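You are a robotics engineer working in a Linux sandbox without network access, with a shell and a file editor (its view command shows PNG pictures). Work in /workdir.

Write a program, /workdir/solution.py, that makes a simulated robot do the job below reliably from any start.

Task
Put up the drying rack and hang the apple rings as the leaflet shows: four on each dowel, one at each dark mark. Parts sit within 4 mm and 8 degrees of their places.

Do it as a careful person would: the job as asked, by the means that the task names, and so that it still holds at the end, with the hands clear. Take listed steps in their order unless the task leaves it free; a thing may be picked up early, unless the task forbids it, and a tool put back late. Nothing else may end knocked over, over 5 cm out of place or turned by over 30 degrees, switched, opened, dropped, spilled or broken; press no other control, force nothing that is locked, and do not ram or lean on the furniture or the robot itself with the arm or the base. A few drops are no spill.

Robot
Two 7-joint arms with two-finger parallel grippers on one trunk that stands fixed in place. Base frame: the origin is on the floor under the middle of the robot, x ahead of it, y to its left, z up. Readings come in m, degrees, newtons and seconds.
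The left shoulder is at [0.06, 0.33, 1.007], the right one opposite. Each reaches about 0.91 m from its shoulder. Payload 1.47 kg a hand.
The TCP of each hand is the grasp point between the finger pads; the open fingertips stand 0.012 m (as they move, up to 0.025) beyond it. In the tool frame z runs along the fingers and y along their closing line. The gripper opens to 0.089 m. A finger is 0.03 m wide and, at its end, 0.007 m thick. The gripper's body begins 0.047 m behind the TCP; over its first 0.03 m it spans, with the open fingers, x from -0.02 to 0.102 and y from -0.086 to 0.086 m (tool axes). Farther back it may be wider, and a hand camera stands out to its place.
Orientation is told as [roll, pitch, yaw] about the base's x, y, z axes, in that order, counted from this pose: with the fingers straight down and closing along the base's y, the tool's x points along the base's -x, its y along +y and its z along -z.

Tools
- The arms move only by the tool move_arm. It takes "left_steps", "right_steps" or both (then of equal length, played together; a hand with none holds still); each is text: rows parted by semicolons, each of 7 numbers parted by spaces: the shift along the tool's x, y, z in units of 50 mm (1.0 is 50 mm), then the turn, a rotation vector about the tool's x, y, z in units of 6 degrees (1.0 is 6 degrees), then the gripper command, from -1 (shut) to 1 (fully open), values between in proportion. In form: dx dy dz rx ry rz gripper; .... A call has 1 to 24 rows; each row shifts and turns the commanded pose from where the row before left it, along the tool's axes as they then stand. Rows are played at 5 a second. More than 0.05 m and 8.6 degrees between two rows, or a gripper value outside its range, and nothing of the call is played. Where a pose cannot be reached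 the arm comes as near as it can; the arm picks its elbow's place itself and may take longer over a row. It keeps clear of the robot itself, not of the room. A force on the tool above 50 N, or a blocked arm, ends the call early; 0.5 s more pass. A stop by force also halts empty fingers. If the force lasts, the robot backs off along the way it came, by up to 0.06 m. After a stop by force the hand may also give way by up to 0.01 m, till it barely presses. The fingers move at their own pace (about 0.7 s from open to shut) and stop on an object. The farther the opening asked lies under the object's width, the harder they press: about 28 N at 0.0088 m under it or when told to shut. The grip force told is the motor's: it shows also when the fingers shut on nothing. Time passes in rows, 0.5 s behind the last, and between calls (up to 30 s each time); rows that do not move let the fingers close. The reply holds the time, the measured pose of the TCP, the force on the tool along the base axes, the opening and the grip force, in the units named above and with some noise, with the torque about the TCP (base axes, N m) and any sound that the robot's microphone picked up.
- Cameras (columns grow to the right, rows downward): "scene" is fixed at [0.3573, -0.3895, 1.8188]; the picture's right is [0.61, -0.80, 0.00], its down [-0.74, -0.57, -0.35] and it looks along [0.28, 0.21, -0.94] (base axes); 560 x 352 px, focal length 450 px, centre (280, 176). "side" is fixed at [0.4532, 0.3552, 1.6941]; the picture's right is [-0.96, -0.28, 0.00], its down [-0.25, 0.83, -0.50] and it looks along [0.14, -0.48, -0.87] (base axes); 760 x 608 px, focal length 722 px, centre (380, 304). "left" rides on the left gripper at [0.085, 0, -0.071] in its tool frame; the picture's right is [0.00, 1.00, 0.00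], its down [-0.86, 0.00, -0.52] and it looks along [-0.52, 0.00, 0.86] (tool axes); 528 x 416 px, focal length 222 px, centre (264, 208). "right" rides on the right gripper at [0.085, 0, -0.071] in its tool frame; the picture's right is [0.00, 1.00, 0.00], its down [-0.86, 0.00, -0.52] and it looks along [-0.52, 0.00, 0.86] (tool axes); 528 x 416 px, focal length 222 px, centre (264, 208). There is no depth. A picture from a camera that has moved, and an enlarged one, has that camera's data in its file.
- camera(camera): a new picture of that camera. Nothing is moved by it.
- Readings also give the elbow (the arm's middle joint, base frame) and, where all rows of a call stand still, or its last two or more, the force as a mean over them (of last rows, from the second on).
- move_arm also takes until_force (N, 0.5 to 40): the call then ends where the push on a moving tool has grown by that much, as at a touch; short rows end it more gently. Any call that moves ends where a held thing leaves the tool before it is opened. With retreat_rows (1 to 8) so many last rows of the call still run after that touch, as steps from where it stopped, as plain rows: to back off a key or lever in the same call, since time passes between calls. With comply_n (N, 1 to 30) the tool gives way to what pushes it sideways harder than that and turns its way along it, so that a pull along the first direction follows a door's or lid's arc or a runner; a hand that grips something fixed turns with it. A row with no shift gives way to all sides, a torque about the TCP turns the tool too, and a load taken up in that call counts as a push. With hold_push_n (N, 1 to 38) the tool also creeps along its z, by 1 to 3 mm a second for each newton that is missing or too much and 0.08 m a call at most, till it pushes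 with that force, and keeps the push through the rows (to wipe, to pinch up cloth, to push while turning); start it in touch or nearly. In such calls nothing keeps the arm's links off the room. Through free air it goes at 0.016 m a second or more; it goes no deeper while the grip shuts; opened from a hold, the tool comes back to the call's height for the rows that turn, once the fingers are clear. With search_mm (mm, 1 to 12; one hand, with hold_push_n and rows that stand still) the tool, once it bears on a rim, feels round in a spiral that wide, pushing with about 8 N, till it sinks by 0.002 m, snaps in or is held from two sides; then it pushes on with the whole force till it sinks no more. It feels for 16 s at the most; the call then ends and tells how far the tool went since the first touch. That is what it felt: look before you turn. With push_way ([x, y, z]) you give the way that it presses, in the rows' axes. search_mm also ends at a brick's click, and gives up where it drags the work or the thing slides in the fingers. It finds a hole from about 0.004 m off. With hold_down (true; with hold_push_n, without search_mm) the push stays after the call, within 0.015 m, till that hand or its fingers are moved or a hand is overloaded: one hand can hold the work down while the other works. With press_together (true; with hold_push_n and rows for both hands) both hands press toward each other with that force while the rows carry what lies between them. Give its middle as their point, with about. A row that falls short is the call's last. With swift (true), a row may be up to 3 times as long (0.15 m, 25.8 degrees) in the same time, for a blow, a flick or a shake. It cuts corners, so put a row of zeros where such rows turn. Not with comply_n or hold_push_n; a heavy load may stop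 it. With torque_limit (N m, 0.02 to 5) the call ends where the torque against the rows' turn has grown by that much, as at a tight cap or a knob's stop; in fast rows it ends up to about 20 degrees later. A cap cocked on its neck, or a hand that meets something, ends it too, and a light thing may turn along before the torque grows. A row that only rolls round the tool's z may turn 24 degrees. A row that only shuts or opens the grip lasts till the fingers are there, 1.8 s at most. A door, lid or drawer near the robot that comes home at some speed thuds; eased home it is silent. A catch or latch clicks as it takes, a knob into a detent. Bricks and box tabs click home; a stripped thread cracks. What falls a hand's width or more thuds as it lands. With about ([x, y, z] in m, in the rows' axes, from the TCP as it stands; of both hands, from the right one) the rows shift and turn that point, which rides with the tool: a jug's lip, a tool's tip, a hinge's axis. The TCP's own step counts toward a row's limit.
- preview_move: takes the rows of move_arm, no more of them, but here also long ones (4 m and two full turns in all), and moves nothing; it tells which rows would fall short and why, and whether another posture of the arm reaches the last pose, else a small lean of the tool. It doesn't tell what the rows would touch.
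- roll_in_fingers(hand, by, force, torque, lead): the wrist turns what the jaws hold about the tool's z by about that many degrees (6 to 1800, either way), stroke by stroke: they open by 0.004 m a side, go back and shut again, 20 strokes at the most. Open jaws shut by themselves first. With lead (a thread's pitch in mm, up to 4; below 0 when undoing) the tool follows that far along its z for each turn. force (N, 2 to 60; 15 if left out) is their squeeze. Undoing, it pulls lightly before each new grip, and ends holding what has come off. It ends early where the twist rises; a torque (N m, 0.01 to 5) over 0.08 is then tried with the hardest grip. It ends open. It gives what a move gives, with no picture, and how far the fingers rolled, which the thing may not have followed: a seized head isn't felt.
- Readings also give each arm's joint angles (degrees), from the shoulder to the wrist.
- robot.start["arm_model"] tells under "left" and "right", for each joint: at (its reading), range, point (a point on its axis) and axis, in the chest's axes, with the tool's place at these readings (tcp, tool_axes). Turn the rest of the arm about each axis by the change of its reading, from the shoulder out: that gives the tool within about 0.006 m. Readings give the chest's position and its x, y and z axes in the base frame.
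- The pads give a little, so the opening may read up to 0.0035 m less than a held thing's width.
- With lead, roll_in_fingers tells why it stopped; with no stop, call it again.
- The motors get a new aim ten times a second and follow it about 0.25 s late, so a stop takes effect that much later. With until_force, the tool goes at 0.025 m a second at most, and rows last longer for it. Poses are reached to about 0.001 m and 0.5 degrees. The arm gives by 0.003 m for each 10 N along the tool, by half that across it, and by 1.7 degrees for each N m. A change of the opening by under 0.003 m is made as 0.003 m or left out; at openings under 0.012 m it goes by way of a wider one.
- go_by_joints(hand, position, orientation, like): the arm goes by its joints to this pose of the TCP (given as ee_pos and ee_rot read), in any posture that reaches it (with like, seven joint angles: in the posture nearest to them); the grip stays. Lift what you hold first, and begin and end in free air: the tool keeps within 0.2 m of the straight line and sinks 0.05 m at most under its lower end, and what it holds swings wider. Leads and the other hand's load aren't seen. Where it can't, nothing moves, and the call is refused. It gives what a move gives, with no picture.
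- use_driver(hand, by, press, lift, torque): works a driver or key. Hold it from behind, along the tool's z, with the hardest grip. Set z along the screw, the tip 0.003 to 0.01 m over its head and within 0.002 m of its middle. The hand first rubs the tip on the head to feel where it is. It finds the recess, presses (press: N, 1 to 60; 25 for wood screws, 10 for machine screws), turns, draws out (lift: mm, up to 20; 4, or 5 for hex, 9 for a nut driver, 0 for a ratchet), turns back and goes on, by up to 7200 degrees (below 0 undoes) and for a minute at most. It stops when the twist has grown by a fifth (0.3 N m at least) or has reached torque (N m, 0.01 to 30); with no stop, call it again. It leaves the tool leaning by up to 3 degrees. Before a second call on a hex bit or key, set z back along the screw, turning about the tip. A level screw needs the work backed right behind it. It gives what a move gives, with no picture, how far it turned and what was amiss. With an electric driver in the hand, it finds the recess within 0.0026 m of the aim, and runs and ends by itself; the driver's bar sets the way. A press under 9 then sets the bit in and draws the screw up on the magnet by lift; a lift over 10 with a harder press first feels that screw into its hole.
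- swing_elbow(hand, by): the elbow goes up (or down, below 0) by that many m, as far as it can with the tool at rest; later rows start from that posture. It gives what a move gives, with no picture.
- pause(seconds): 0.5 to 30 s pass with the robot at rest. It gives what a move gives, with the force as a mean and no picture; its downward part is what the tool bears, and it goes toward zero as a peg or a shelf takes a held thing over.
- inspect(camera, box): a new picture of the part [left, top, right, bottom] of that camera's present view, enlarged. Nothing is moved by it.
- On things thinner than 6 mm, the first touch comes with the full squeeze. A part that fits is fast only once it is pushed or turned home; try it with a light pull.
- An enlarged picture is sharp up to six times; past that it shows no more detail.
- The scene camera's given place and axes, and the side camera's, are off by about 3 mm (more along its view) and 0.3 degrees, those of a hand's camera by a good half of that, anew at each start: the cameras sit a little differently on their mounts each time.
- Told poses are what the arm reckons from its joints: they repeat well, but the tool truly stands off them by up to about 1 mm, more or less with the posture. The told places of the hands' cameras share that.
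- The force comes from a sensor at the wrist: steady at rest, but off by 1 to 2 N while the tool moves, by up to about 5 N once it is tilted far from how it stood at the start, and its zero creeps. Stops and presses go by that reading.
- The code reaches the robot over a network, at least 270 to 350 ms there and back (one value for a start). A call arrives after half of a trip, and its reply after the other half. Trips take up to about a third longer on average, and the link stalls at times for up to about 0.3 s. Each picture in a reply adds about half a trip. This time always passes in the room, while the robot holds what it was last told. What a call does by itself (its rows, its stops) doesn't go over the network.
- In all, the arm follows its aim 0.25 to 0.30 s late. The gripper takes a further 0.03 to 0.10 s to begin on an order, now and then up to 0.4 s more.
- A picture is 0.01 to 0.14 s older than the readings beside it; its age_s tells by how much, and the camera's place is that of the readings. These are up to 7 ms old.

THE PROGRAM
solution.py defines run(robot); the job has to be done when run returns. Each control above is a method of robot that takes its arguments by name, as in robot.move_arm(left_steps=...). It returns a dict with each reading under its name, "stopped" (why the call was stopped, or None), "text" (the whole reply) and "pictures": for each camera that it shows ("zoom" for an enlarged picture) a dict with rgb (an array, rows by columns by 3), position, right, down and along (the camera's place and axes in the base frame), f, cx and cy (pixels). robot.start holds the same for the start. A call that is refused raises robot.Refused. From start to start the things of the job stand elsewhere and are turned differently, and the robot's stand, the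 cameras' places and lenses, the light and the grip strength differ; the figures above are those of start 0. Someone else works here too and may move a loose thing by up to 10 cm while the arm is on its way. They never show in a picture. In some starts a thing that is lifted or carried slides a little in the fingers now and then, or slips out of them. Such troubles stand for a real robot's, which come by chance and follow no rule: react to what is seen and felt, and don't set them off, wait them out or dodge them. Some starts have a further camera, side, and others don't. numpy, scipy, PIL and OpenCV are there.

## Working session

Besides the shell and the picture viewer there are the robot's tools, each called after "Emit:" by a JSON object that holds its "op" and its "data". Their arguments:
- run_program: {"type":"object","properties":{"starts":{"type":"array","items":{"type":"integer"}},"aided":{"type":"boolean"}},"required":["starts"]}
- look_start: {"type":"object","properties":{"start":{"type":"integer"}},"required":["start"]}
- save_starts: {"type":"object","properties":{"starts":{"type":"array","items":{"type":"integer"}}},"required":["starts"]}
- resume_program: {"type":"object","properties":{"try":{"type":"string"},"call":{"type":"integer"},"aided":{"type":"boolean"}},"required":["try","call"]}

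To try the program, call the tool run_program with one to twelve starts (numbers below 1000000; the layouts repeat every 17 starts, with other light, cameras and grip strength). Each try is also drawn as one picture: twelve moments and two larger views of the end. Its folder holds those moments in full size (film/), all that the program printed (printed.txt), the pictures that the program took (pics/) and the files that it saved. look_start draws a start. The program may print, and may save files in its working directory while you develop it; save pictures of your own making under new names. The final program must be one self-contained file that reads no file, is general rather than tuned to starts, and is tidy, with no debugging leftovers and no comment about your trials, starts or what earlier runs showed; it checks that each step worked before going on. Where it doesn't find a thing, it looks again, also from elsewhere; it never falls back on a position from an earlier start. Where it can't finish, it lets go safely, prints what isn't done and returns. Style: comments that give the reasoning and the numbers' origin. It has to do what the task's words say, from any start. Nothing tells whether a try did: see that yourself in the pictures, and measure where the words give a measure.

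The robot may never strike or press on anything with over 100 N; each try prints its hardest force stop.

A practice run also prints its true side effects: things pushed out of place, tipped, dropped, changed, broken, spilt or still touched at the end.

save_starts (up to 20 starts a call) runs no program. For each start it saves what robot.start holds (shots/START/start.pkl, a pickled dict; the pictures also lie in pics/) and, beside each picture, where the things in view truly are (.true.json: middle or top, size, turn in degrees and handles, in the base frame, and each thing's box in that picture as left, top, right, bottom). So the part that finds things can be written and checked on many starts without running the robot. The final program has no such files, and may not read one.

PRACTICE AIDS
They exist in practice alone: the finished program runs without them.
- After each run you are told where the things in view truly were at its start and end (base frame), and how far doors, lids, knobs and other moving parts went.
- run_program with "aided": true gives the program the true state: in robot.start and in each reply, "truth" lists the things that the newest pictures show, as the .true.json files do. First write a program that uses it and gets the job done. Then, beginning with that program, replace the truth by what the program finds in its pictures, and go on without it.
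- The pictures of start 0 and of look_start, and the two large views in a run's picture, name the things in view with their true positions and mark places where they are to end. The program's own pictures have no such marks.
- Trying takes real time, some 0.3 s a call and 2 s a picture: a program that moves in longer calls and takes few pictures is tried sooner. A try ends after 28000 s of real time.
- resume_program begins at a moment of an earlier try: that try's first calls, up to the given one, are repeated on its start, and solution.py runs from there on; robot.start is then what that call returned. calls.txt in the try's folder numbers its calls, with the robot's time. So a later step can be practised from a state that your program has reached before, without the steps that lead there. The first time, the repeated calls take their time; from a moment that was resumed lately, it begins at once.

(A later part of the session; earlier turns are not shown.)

Emit:
{"op": "run_program", "data": {"starts": [34,35,41,43,44,46,47,48,49,50], "aided": true}}

```text
start 34: the program ran to its end; ended at 211 s after 135 calls; force stops 0; side effects: ar ring4 is still touched; ar dowel2 is still touched; picture: runs/021_start34/film.png
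truly, at the start (base frame, m): drying rack base middle [0.724, -0.151, 0.76], turned -91.0 degrees; forked post middle [0.556, 0.164, 0.793], turned -115.0 degrees; forked post middle [0.563, 0.091, 0.793], turned -80.0 degrees; forked post middle [0.573, -0.338, 0.793], turned -98.0 degrees; forked post middle [0.554, -0.383, 0.793], turned -68.0 degrees; wooden dowel middle [0.564, -0.121, 0.768], turned -87.0 degrees; apple ring middle [0.646, 0.199, 0.76], turned -86.0 degrees; apple ring middle [0.643, 0.067, 0.76], turned -61.0 degrees; apple ring middle [0.814, 0.162, 0.758], turned -103.0 degrees; apple ring middle [0.756, 0.072, 0.76], turned -90.0 degrees; wooden dowel middle [0.608, -0.119, 0.768], turned -87.0 degrees; apple ring middle [0.644, -0.404, 0.76], turned -86.0 degrees; apple ring middle [0.627, -0.545, 0.759], turned 53.0 degrees; apple ring middle [0.75, -0.375, 0.76], turned 108.0 degrees; apple ring middle [0.731, -0.515, 0.76], turned 143.0 degrees; dowel rest middle [0.586, -0.12, 0.759], turned -87.0 degrees
truly, at the end (base frame, m): drying rack base middle [0.724, -0.151, 0.76], turned -91.0 degrees; forked post middle [0.688, -0.045, 0.798], turned -91.0 degrees; forked post middle [0.764, -0.047, 0.798], turned -91.0 degrees; forked post middle [0.761, -0.256, 0.798], turned -91.0 degrees; forked post middle [0.685, -0.255, 0.799], turned -91.0 degrees; wooden dowel middle [0.565, -0.121, 0.768], turned -87.0 degrees; apple ring middle [0.646, 0.199, 0.76], turned -86.0 degrees; apple ring middle [0.643, 0.067, 0.76], turned -61.0 degrees; apple ring middle [0.814, 0.162, 0.758], turned -103.0 degrees; apple ring middle [0.756, 0.072, 0.78], turned -90.0 degrees; wooden dowel middle [0.762, -0.168, 0.874], turned -91.0 degrees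; apple ring middle [0.644, -0.404, 0.76], turned -86.0 degrees; apple ring middle [0.627, -0.545, 0.759], turned 53.0 degrees; apple ring middle [0.75, -0.375, 0.76], turned 108.0 degrees; apple ring middle [0.731, -0.515, 0.76], turned 143.0 degrees; small blue board middle [0.711, 0.116, 0.753], turned -90.0 degrees
truly, parts that move: white tart box lid flap turns from 90 (shut) to 0 (open) degrees: 0 at the start, 0 to 0 on the way, 0 at the end
  208 TROUBLE the ring cannot be brought to the dowel take_ring threading

start 35: the program ran to its end; ended at 660 s after 392 calls; force stops 0; side effects: none; picture: runs/021_start35/film.png
truly, at the start (base frame, m): drying rack base middle [0.723, -0.055, 0.76], turned -90.0 degrees; forked post middle [0.531, 0.135, 0.793], turned -66.0 degrees; forked post middle [0.538, 0.079, 0.793], turned -108.0 degrees; forked post middle [0.566, -0.262, 0.793], turned -93.0 degrees; forked post middle [0.531, -0.286, 0.793], turned -77.0 degrees; wooden dowel middle [0.548, -0.075, 0.768], turned -97.0 degrees; apple ring middle [0.665, 0.306, 0.759], turned 99.0 degrees; apple ring middle [0.657, 0.178, 0.76], turned 82.0 degrees; apple ring middle [0.925, 0.257, 0.754], turned -155.0 degrees; apple ring middle [0.76, 0.144, 0.76], turned -101.0 degrees; wooden dowel middle [0.592, -0.08, 0.768], turned -97.0 degrees; apple ring middle [0.649, -0.289, 0.76], turned -41.0 degrees; apple ring middle [0.636, -0.39, 0.76], turned -70.0 degrees; apple ring middle [0.764, -0.294, 0.76], turned -92.0 degrees; apple ring middle [0.788, -0.372, 0.76], turned 9.0 degrees; dowel rest middle [0.569, -0.077, 0.759], turned -97.0 degrees
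truly, at the end (base frame, m): drying rack base middle [0.724, -0.055, 0.76], turned -89.0 degrees; forked post middle [0.685, 0.05, 0.799], turned -89.0 degrees; forked post middle [0.761, 0.051, 0.798], turned -89.0 degrees; forked post middle [0.687, -0.162, 0.799], turned -89.0 degrees; forked post middle [0.763, -0.16, 0.798], turned -89.0 degrees; wooden dowel middle [0.686, -0.056, 0.833], turned -89.0 degrees; apple ring middle [0.762, -0.034, 0.827], turned -179.0 degrees; apple ring middle [0.762, -0.075, 0.827], turned -179.0 degrees; apple ring middle [0.76, 0.007, 0.827], turned -2.0 degrees; apple ring middle [0.762, -0.118, 0.827], turned 1.0 degrees; wooden dowel middle [0.761, -0.055, 0.833], turned -89.0 degrees; apple ring middle [0.685, -0.036, 0.827], turned -178.0 degrees; apple ring middle [0.686, -0.118, 0.827], turned -179.0 degrees; apple ring middle [0.686, 0.008, 0.827], turned -177.0 degrees; apple ring middle [0.687, -0.077, 0.827], turned -2.0 degrees; dowel rest middle [0.57, -0.077, 0.759], turned -97.0 degrees

start 41: the program ran to its end; ended at 396 s after 238 calls; force stops 0; side effects: ar dowel2 is still touched; picture: runs/021_start41/film.png
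truly, at the start (base frame, m): drying rack base middle [0.723, -0.147, 0.76], turned -88.0 degrees; forked post middle [0.521, 0.075, 0.793], turned -85.0 degrees; forked post middle [0.562, 0.027, 0.793], turned -72.0 degrees; forked post middle [0.545, -0.313, 0.793], turned -107.0 degrees; forked post middle [0.536, -0.436, 0.793], turned -103.0 degrees; wooden dowel middle [0.556, -0.156, 0.768], turned -96.0 degrees; apple ring middle [0.637, 0.154, 0.76], turned 12.0 degrees; apple ring middle [0.648, 0.063, 0.76], turned 4.0 degrees; apple ring middle [0.716, 0.185, 0.76], turned -10.0 degrees; apple ring middle [0.775, 0.073, 0.76], turned 82.0 degrees; wooden dowel middle [0.6, -0.161, 0.768], turned -96.0 degrees; apple ring middle [0.643, -0.37, 0.76], turned 106.0 degrees; apple ring middle [0.624, -0.496, 0.76], turned 135.0 degrees; apple ring middle [0.76, -0.39, 0.76], turned -22.0 degrees; apple ring middle [0.78, -0.528, 0.759], turned 135.0 degrees; door middle [-0.05, -0.722, 0.999], turned to 0.0 degrees (shut 0.0, open 100.0)
truly, at the end (base frame, m): drying rack base middle [0.723, -0.147, 0.76], turned -88.0 degrees; forked post middle [0.682, -0.044, 0.798], turned -88.0 degrees; forked post middle [0.758, -0.041, 0.799], turned -88.0 degrees; forked post middle [0.765, -0.251, 0.798], turned -88.0 degrees; forked post middle [0.689, -0.254, 0.798], turned -88.0 degrees; wooden dowel middle [0.556, -0.156, 0.768], turned -96.0 degrees; apple ring middle [0.76, -0.142, 0.828], turned 175.0 degrees; apple ring middle [0.762, -0.182, 0.828], turned 163.0 degrees; apple ring middle [0.76, -0.101, 0.829], turned 2.0 degrees; apple ring middle [0.763, -0.225, 0.827], turned -178.0 degrees; wooden dowel middle [0.761, -0.162, 0.834], turned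 -88.0 degrees; apple ring middle [0.643, -0.37, 0.76], turned 106.0 degrees; apple ring middle [0.624, -0.496, 0.76], turned 135.0 degrees; apple ring middle [0.76, -0.39, 0.76], turned -22.0 degrees; apple ring middle [0.78, -0.528, 0.759], turned 135.0 degrees; small blue board middle [0.693, -0.437, 0.753], turned -85.0 degrees
truly, parts that move: door turns from 0 (shut) to 100 (open) degrees: 0 at the start, 0 to 0 on the way, 0 at the end
  394 TROUBLE the dowel does not go into the forks

start 43: the program ran to its end; ended at 148 s after 100 calls; force stops 0; side effects: ar post3 is still touched; picture: runs/021_start43/film.png
truly, at the start (base frame, m): drying rack base middle [0.717, -0.038, 0.76], turned -88.0 degrees; forked post middle [0.586, 0.186, 0.793], turned -68.0 degrees; forked post middle [0.536, 0.081, 0.793], turned -77.0 degrees; forked post middle [0.553, -0.27, 0.793], turned -76.0 degrees; forked post middle [0.553, -0.345, 0.793], turned -82.0 degrees; wooden dowel middle [0.551, -0.095, 0.768], turned -79.0 degrees; apple ring middle [0.581, 0.335, 0.754], turned -66.0 degrees; apple ring middle [0.664, 0.181, 0.76], turned -88.0 degrees; apple ring middle [0.733, 0.317, 0.76], turned -103.0 degrees; apple ring middle [0.753, 0.185, 0.76], turned -88.0 degrees; wooden dowel middle [0.594, -0.087, 0.768], turned -79.0 degrees; apple ring middle [0.646, -0.295, 0.76], turned -83.0 degrees; apple ring middle [0.624, -0.422, 0.76], turned 154.0 degrees; apple ring middle [0.734, -0.284, 0.76], turned -83.0 degrees; apple ring middle [0.893, -0.354, 0.754], turned 161.0 degrees; dowel rest middle [0.572, -0.091, 0.759], turned -79.0 degrees
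truly, at the end (base frame, m): drying rack base middle [0.717, -0.038, 0.76], turned -88.0 degrees; forked post middle [0.675, 0.066, 0.798], turned -88.0 degrees; forked post middle [0.751, 0.068, 0.798], turned -88.0 degrees; forked post middle [0.758, -0.141, 0.825], turned -88.0 degrees; forked post middle [0.553, -0.345, 0.793], turned -82.0 degrees; wooden dowel middle [0.551, -0.095, 0.768], turned -79.0 degrees; apple ring middle [0.581, 0.335, 0.754], turned -66.0 degrees; apple ring middle [0.664, 0.181, 0.76], turned -88.0 degrees; apple ring middle [0.733, 0.317, 0.76], turned -103.0 degrees; apple ring middle [0.753, 0.185, 0.76], turned -88.0 degrees; wooden dowel middle [0.594, -0.087, 0.768], turned -79.0 degrees; apple ring middle [0.646, -0.295, 0.76], turned -83.0 degrees; apple ring middle [0.624, -0.422, 0.76], turned 154.0 degrees; apple ring middle [0.734, -0.284, 0.76], turned -83.0 degrees; apple ring middle [0.893, -0.354, 0.754], turned 161.0 degrees; drying rack leaflet middle [0.927, -0.075, 0.883], turned -90.0 degrees
  146 TROUBLE the post does not go in insert

start 44: the program ran to its end; ended at 588 s after 355 calls; force stops 0; side effects: ar dowel1 is still touched; picture: runs/021_start44/film.png
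truly, at the start (base frame, m): drying rack base middle [0.723, -0.157, 0.76], turned -96.0 degrees; forked post middle [0.534, 0.102, 0.793], turned -56.0 degrees; forked post middle [0.542, 0.028, 0.793], turned -82.0 degrees; forked post middle [0.526, -0.375, 0.793], turned -75.0 degrees; forked post middle [0.572, -0.34, 0.793], turned -106.0 degrees; wooden dowel middle [0.534, -0.146, 0.768], turned -86.0 degrees; apple ring middle [0.661, 0.201, 0.759], turned 105.0 degrees; apple ring middle [0.635, 0.099, 0.76], turned -42.0 degrees; apple ring middle [0.803, 0.207, 0.758], turned 51.0 degrees; apple ring middle [0.784, 0.068, 0.76], turned 174.0 degrees; wooden dowel middle [0.578, -0.142, 0.768], turned -86.0 degrees; apple ring middle [0.638, -0.41, 0.76], turned -19.0 degrees; apple ring middle [0.617, -0.537, 0.76], turned 99.0 degrees; apple ring middle [0.739, -0.405, 0.76], turned -93.0 degrees; apple ring middle [0.767, -0.492, 0.76], turned 2.0 degrees; door middle [-0.05, -0.722, 0.999], turned to 0.0 degrees (shut 0.0, open 100.0)
truly, at the end (base frame, m): drying rack base middle [0.723, -0.156, 0.76], turned -96.0 degrees; forked post middle [0.696, -0.048, 0.798], turned -95.0 degrees; forked post middle [0.772, -0.056, 0.798], turned -96.0 degrees; forked post middle [0.675, -0.257, 0.798], turned -96.0 degrees; forked post middle [0.751, -0.265, 0.798], turned -96.0 degrees; wooden dowel middle [0.686, -0.137, 0.873], turned -96.0 degrees; apple ring middle [0.768, -0.098, 0.827], turned 174.0 degrees; apple ring middle [0.76, -0.18, 0.827], turned -6.0 degrees; apple ring middle [0.764, -0.14, 0.827], turned 174.0 degrees; apple ring middle [0.755, -0.222, 0.827], turned 172.0 degrees; wooden dowel middle [0.761, -0.159, 0.833], turned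 -96.0 degrees; apple ring middle [0.688, -0.115, 0.867], turned 173.0 degrees; apple ring middle [0.618, -0.538, 0.76], turned 99.0 degrees; apple ring middle [0.692, -0.073, 0.867], turned 179.0 degrees; apple ring middle [0.684, -0.157, 0.867], turned 179.0 degrees; small blue board middle [0.694, -0.448, 0.753], turned -93.0 degrees
truly, parts that move: door turns from 0 (shut) to 100 (open) degrees: 0 at the start, 0 to 0 on the way, 0 at the end
  586 TROUBLE the ring cannot be taken take_ring

start 46: the program ran to its end; ended at 641 s after 388 calls; force stops 0; side effects: none; picture: runs/021_start46/film.png
truly, at the start (base frame, m): drying rack base middle [0.725, -0.156, 0.76], turned -100.0 degrees; forked post middle [0.568, 0.111, 0.793], turned -82.0 degrees; forked post middle [0.54, 0.058, 0.793], turned -95.0 degrees; forked post middle [0.571, -0.296, 0.793], turned -80.0 degrees; forked post middle [0.559, -0.367, 0.793], turned -109.0 degrees; wooden dowel middle [0.55, -0.138, 0.768], turned -92.0 degrees; apple ring middle [0.646, 0.215, 0.76], turned 101.0 degrees; apple ring middle [0.64, 0.127, 0.76], turned 69.0 degrees; apple ring middle [0.809, 0.177, 0.76], turned 43.0 degrees; apple ring middle [0.733, 0.073, 0.76], turned -109.0 degrees; wooden dowel middle [0.594, -0.139, 0.768], turned -92.0 degrees; apple ring middle [0.649, -0.426, 0.76], turned -143.0 degrees; apple ring middle [0.612, -0.516, 0.759], turned 155.0 degrees; apple ring middle [0.905, -0.399, 0.754], turned 115.0 degrees; apple ring middle [0.735, -0.547, 0.758], turned 88.0 degrees; dowel rest middle [0.572, -0.139, 0.759], turned -92.0 degrees
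truly, at the end (base frame, m): drying rack base middle [0.725, -0.156, 0.76], turned -100.0 degrees; forked post middle [0.705, -0.046, 0.798], turned -100.0 degrees; forked post middle [0.78, -0.059, 0.798], turned -100.0 degrees; forked post middle [0.745, -0.265, 0.798], turned -100.0 degrees; forked post middle [0.67, -0.253, 0.798], turned -100.0 degrees; wooden dowel middle [0.687, -0.15, 0.833], turned -100.0 degrees; apple ring middle [0.773, -0.1, 0.827], turned 170.0 degrees; apple ring middle [0.767, -0.14, 0.827], turned 172.0 degrees; apple ring middle [0.758, -0.184, 0.827], turned 170.0 degrees; apple ring middle [0.752, -0.225, 0.827], turned -10.0 degrees; wooden dowel middle [0.762, -0.162, 0.833], turned -100.0 degrees; apple ring middle [0.698, -0.088, 0.827], turned 176.0 degrees; apple ring middle [0.69, -0.13, 0.827], turned 180.0 degrees; apple ring middle [0.676, -0.21, 0.827], turned -10.0 degrees; apple ring middle [0.725, -0.513, 0.76], turned 86.0 degrees; dowel rest middle [0.572, -0.139, 0.759], turned -92.0 degrees
  534 TROUBLE the right hand lost what it held take_ring travel go_low

start 47: the program ran to its end; ended at 648 s after 391 calls; force stops 0; side effects: ar dowel1 is still touched; ar board2 is still touched; picture: runs/021_start47/film.png
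truly, at the start (base frame, m): drying rack base middle [0.716, -0.06, 0.76], turned -87.0 degrees; forked post middle [0.532, 0.208, 0.793], turned -71.0 degrees; forked post middle [0.529, 0.147, 0.793], turned -96.0 degrees; forked post middle [0.592, -0.179, 0.793], turned -100.0 degrees; forked post middle [0.55, -0.332, 0.793], turned -97.0 degrees; wooden dowel middle [0.535, -0.024, 0.768], turned -91.0 degrees; apple ring middle [0.66, 0.274, 0.76], turned -101.0 degrees; apple ring middle [0.668, 0.166, 0.76], turned -124.0 degrees; apple ring middle [0.764, 0.247, 0.76], turned -106.0 degrees; apple ring middle [0.753, 0.134, 0.76], turned -127.0 degrees; wooden dowel middle [0.579, -0.025, 0.768], turned -91.0 degrees; apple ring middle [0.633, -0.244, 0.76], turned -11.0 degrees; apple ring middle [0.634, -0.422, 0.754], turned -30.0 degrees; apple ring middle [0.783, -0.326, 0.76], turned 169.0 degrees; apple ring middle [0.773, -0.454, 0.754], turned -69.0 degrees; white tart box right back ear middle [0.562, 0.708, 0.751], turned to 0.0 degrees (shut 90.0, open 0.0)
truly, at the end (base frame, m): drying rack base middle [0.717, -0.06, 0.76], turned -88.0 degrees; forked post middle [0.674, 0.044, 0.798], turned -88.0 degrees; forked post middle [0.75, 0.047, 0.798], turned -87.0 degrees; forked post middle [0.759, -0.163, 0.798], turned -87.0 degrees; forked post middle [0.683, -0.166, 0.798], turned -88.0 degrees; wooden dowel middle [0.679, -0.045, 0.873], turned -88.0 degrees; apple ring middle [0.753, 0.005, 0.827], turned 3.0 degrees; apple ring middle [0.758, -0.123, 0.827], turned 3.0 degrees; apple ring middle [0.754, -0.037, 0.827], turned 2.0 degrees; apple ring middle [0.757, -0.08, 0.827], turned 3.0 degrees; wooden dowel middle [0.755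, -0.058, 0.833], turned -87.0 degrees; apple ring middle [0.677, -0.024, 0.867], turned -177.0 degrees; apple ring middle [0.634, -0.422, 0.754], turned -30.0 degrees; apple ring middle [0.676, 0.017, 0.867], turned 3.0 degrees; apple ring middle [0.773, -0.454, 0.754], turned -69.0 degrees; small blue board middle [0.717, -0.3, 0.753], turned -90.0 degrees
truly, parts that move: white tart box right back ear turns from 90 (shut) to 0 (open) degrees: 0 at the start, 0 to 0 on the way, 0 at the end
  646 TROUBLE the hand met something on its way to the ring take_ring

start 48: the program ran to its end; ended at 789 s after 469 calls; force stops 0; side effects: none; picture: runs/021_start48/film.png
truly, at the start (base frame, m): drying rack base middle [0.745, -0.007, 0.76], turned -89.0 degrees; forked post middle [0.546, 0.312, 0.793], turned -109.0 degrees; forked post middle [0.567, 0.242, 0.793], turned -53.0 degrees; forked post middle [0.588, -0.205, 0.793], turned -53.0 degrees; forked post middle [0.558, -0.289, 0.793], turned -68.0 degrees; wooden dowel middle [0.561, 0.006, 0.768], turned -86.0 degrees; apple ring middle [0.612, 0.364, 0.76], turned -172.0 degrees; apple ring middle [0.657, 0.219, 0.76], turned 1.0 degrees; apple ring middle [0.766, 0.327, 0.76], turned 44.0 degrees; apple ring middle [0.765, 0.223, 0.76], turned 104.0 degrees; wooden dowel middle [0.604, 0.009, 0.768], turned -86.0 degrees; apple ring middle [0.69, -0.211, 0.76], turned -99.0 degrees; apple ring middle [0.676, -0.299, 0.76], turned -99.0 degrees; apple ring middle [0.778, -0.225, 0.76], turned -99.0 degrees; apple ring middle [0.775, -0.381, 0.758], turned 112.0 degrees; small blue board middle [0.693, 0.294, 0.753], turned -89.0 degrees
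truly, at the end (base frame, m): drying rack base middle [0.745, -0.007, 0.76], turned -89.0 degrees; forked post middle [0.706, 0.097, 0.798], turned -89.0 degrees; forked post middle [0.781, 0.098, 0.798], turned -89.0 degrees; forked post middle [0.784, -0.112, 0.798], turned -89.0 degrees; forked post middle [0.708, -0.113, 0.798], turned -89.0 degrees; wooden dowel middle [0.706, -0.009, 0.833], turned -89.0 degrees; apple ring middle [0.782, 0.057, 0.827], turned -179.0 degrees; apple ring middle [0.782, -0.027, 0.827], turned -179.0 degrees; apple ring middle [0.782, 0.014, 0.827], turned -179.0 degrees; apple ring middle [0.783, -0.07, 0.827], turned -179.0 degrees; wooden dowel middle [0.782, -0.007, 0.833], turned -89.0 degrees; apple ring middle [0.705, 0.014, 0.827], turned -178.0 degrees; apple ring middle [0.706, -0.029, 0.827], turned -179.0 degrees; apple ring middle [0.706, 0.055, 0.827], turned -179.0 degrees; apple ring middle [0.707, -0.07, 0.827], turned 2.0 degrees; dowel rest middle [0.583, 0.008, 0.759], turned -85.0 degrees

start 49: the program ran to its end; ended at 624 s after 387 calls; force stops 0; side effects: none; picture: runs/021_start49/film.png
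truly, at the start (base frame, m): drying rack base middle [0.725, -0.144, 0.76], turned -82.0 degrees; forked post middle [0.571, 0.112, 0.793], turned -69.0 degrees; forked post middle [0.523, 0.043, 0.793], turned -83.0 degrees; forked post middle [0.563, -0.372, 0.793], turned -113.0 degrees; forked post middle [0.555, -0.287, 0.793], turned -99.0 degrees; wooden dowel middle [0.537, -0.121, 0.768], turned -90.0 degrees; apple ring middle [0.658, 0.192, 0.76], turned -58.0 degrees; apple ring middle [0.649, 0.077, 0.76], turned -91.0 degrees; apple ring middle [0.852, 0.191, 0.754], turned 85.0 degrees; apple ring middle [0.745, 0.067, 0.76], turned -2.0 degrees; wooden dowel middle [0.581, -0.121, 0.768], turned -90.0 degrees; apple ring middle [0.658, -0.404, 0.76], turned -1.0 degrees; apple ring middle [0.696, -0.571, 0.754], turned 26.0 degrees; apple ring middle [0.78, -0.351, 0.76], turned -75.0 degrees; apple ring middle [0.869, -0.449, 0.754], turned -71.0 degrees; small blue board middle [0.694, 0.121, 0.753], turned -91.0 degrees
truly, at the end (base frame, m): drying rack base middle [0.725, -0.144, 0.76], turned -82.0 degrees; forked post middle [0.673, -0.046, 0.798], turned -82.0 degrees; forked post middle [0.748, -0.035, 0.798], turned -82.0 degrees; forked post middle [0.702, -0.253, 0.798], turned -82.0 degrees; forked post middle [0.777, -0.243, 0.798], turned -82.0 degrees; wooden dowel middle [0.688, -0.149, 0.833], turned -82.0 degrees; apple ring middle [0.659, 0.192, 0.76], turned -59.0 degrees; apple ring middle [0.772, -0.203, 0.827], turned 4.0 degrees; apple ring middle [0.753, -0.076, 0.827], turned -172.0 degrees; apple ring middle [0.765, -0.16, 0.827], turned -179.0 degrees; wooden dowel middle [0.763, -0.138, 0.833], turned -82.0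 degrees; apple ring middle [0.686, -0.13, 0.827], turned 11.0 degrees; apple ring middle [0.697, -0.213, 0.827], turned 6.0 degrees; apple ring middle [0.679, -0.088, 0.827], turned -170.0 degrees; apple ring middle [0.69, -0.171, 0.827], turned -173.0 degrees; dowel rest middle [0.559, -0.121, 0.759], turned -91.0 degrees
  272 TROUBLE the left hand lost what it held take_ring move check

start 50: the program ran to its end; ended at 734 s after 462 calls; force stops 0; side effects: none; picture: runs/021_start50/film.png
truly, at the start (base frame, m): drying rack base middle [0.718, -0.15, 0.76], turned -90.0 degrees; forked post middle [0.534, 0.143, 0.793], turned -107.0 degrees; forked post middle [0.526, 0.052, 0.793], turned -110.0 degrees; forked post middle [0.536, -0.363, 0.793], turned -105.0 degrees; forked post middle [0.547, -0.439, 0.793], turned -76.0 degrees; wooden dowel middle [0.549, -0.171, 0.768], turned -90.0 degrees; apple ring middle [0.628, 0.191, 0.76], turned 11.0 degrees; apple ring middle [0.651, 0.09, 0.76], turned -100.0 degrees; apple ring middle [0.768, 0.222, 0.758], turned -42.0 degrees; apple ring middle [0.738, 0.074, 0.76], turned -100.0 degrees; wooden dowel middle [0.593, -0.171, 0.768], turned -90.0 degrees; apple ring middle [0.651, -0.384, 0.76], turned -85.0 degrees; apple ring middle [0.656, -0.5, 0.76], turned -156.0 degrees; apple ring middle [0.755, -0.366, 0.76], turned 41.0 degrees; apple ring middle [0.878, -0.369, 0.754], turned 92.0 degrees; dowel rest middle [0.571, -0.171, 0.759], turned -90.0 degrees
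truly, at the end (base frame, m): drying rack base middle [0.719, -0.151, 0.76], turned -90.0 degrees; forked post middle [0.68, -0.046, 0.799], turned -90.0 degrees; forked post middle [0.757, -0.046, 0.798], turned -90.0 degrees; forked post middle [0.757, -0.256, 0.798], turned -90.0 degrees; forked post middle [0.681, -0.255, 0.798], turned -90.0 degrees; wooden dowel middle [0.68, -0.15, 0.833], turned -90.0 degrees; apple ring middle [0.756, -0.128, 0.827], turned 1.0 degrees; apple ring middle [0.756, -0.17, 0.827], turned 0.0 degrees; apple ring middle [0.756, -0.087, 0.827], turned 1.0 degrees; apple ring middle [0.757, -0.214, 0.827], turned 0.0 degrees; wooden dowel middle [0.756, -0.15, 0.833], turned -90.0 degrees; apple ring middle [0.68, -0.13, 0.827], turned -180.0 degrees; apple ring middle [0.681, -0.171, 0.827], turned -180.0 degrees; apple ring middle [0.68, -0.089, 0.827], turned 2.0 degrees; apple ring middle [0.68, -0.215, 0.827], turned 3.0 degrees; small blue board middle [0.699, -0.425, 0.753], turned -85.0 degrees
```

```bash
cd /workdir && wc -l src/*.py && cat build.sh lg.sh && cat src/a_base.py
```

```text
  116 src/a_base.py
  214 src/b_parts.py
  115 src/c_fit.py
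    0 src/d_find.py
   39 src/e_world.py
  452 src/f_hand.py
  468 src/g_job.py
  153 src/z_dev.py
 1557 total
#!/bin/bash
cd /workdir
if [ "$1" = final ]; then cat src/[a-y]_*.py > solution.py; else cat src/[a-z]_*.py > solution.py; fi
python -m py_compile solution.py && wc -l solution.py
#!/bin/bash
for d in "$@"; do echo == $d; grep -v "^  File\|^    [a-zA-Z_]\|^ *~\|^$\|EXC" runs/$d/log.txt | cut -c1-200; done
"""Put up the apple-ring drying rack: four posts, then the far and the near dowel with four rings each.

The rings cannot pass the posts, so a dowel is threaded in the air, as the leaflet draws it: one
hand holds it by an end, the other slides the rings to the marks, and it is then laid in the forks.
Everything is found with the hand cameras, by fitting the parts' known outlines to the pictures.
Lengths are in m, angles in degrees, places in the base frame unless said otherwise.
"""
import itertools

import cv2
import numpy as np
from scipy.spatial.transform import Rotation

X, Y, Z = np.eye(3)

# Sizes of the kit, measured in enlarged pictures of the hand cameras.
TABLE = 0.75
MAT_THICK = 0.006
BASE_HALF = np.array([0.072, 0.130, 0.010])
SOCKET_X, SOCKET_Y, SOCKET_HALF, SOCKET_DEEP = 0.038, 0.105, 0.0095, 0.015
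POST_HALF = np.array([0.009, 0.009, 0.043])
SLOT_HALF, SLOT_MOUTH, SLOT_DEEP = 0.0047, 0.0067, 0.012
DOWEL_HALF, DOWEL_R, DOWEL_TAPER = 0.128, 0.004, 0.003
MARKS, MARK_HALF = (-0.063, -0.021, 0.021, 0.063), 0.002
RING_R, FLESH_R, HOLE_R, RING_HALF = 0.0288, 0.0279, 0.0099, 0.0045


class Trouble(Exception):
    """A step did not work; the job looks around and takes it up again."""


# ---------------------------------------------------------------- poses

def norm(v):
    return np.linalg.norm(v, axis=-1)


def unit(v):
    v = np.asarray(v, float)
    return v / norm(v)[..., None]


def turn(axis, degrees):
    """Rotation matrix about a unit axis."""
    x, y, z = axis
    K = np.array([[0, -z, y], [z, 0, -x], [-y, x, 0]])
    a = np.radians(degrees)
    return np.eye(3) + np.sin(a) * K + (1 - np.cos(a)) * K @ K


def turn_of(R):
    """Rotation vector of a matrix, in degrees."""
    return np.degrees(Rotation.from_matrix(R).as_rotvec())


def turn_by(vector):
    return Rotation.from_rotvec(np.radians(vector)).as_matrix()


def frame(z, x):
    """Axes with the given z, and x as near to the given one as can be."""
    z = unit(z)
    x = unit(x - z * (x @ z))
    return np.column_stack([x, np.cross(z, x), z])


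def heading_of(v):
    return np.degrees(np.arctan2(v[1], v[0]))


def angle_between(a, b):
    return np.degrees(np.arccos(np.clip(unit(a) @ unit(b), -1, 1)))


def leaning(heading, tilt):
    """Tool axes with the fingers tilted from straight down toward a heading, the camera on top."""
    return turn(Z, heading) @ turn(Y, -tilt) @ np.diag([1.0, -1.0, -1.0])


class Pose:
    """A place p and axes R (as columns)."""

    def __init__(self, p, R=np.eye(3)):
        self.p, self.R = np.array(p, float), R

    def __mul__(self, other):
        return Pose(self.at(other.p), self.R @ other.R)

    def at(self, local):
        return self.p + np.asarray(local) @ self.R.T

    def local(self, points):
        return (points - self.p) @ self.R

    def inverse(self):
        return Pose(-self.p @ self.R, self.R.T)

    def shifted(self, by):
        return Pose(self.p + by, self.R)

    def turned(self, R, about):
        return Pose(about + R @ (self.p - about), R @ self.R)

    def toward(self, other, share):
        return Pose(self.p + share * (other.p - self.p), self.R @ turn_by(share * turn_of(self.R.T @ other.R)))

    def gap_to(self, other):
        """Distance and angle to another pose."""
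        return norm(other.p - self.p), norm(turn_of(self.R.T @ other.R))


def placing(local, R, place):
    """The pose with axes R whose point `local` lies at `place`."""
    return Pose(place - R @ np.asarray(local), R)
```

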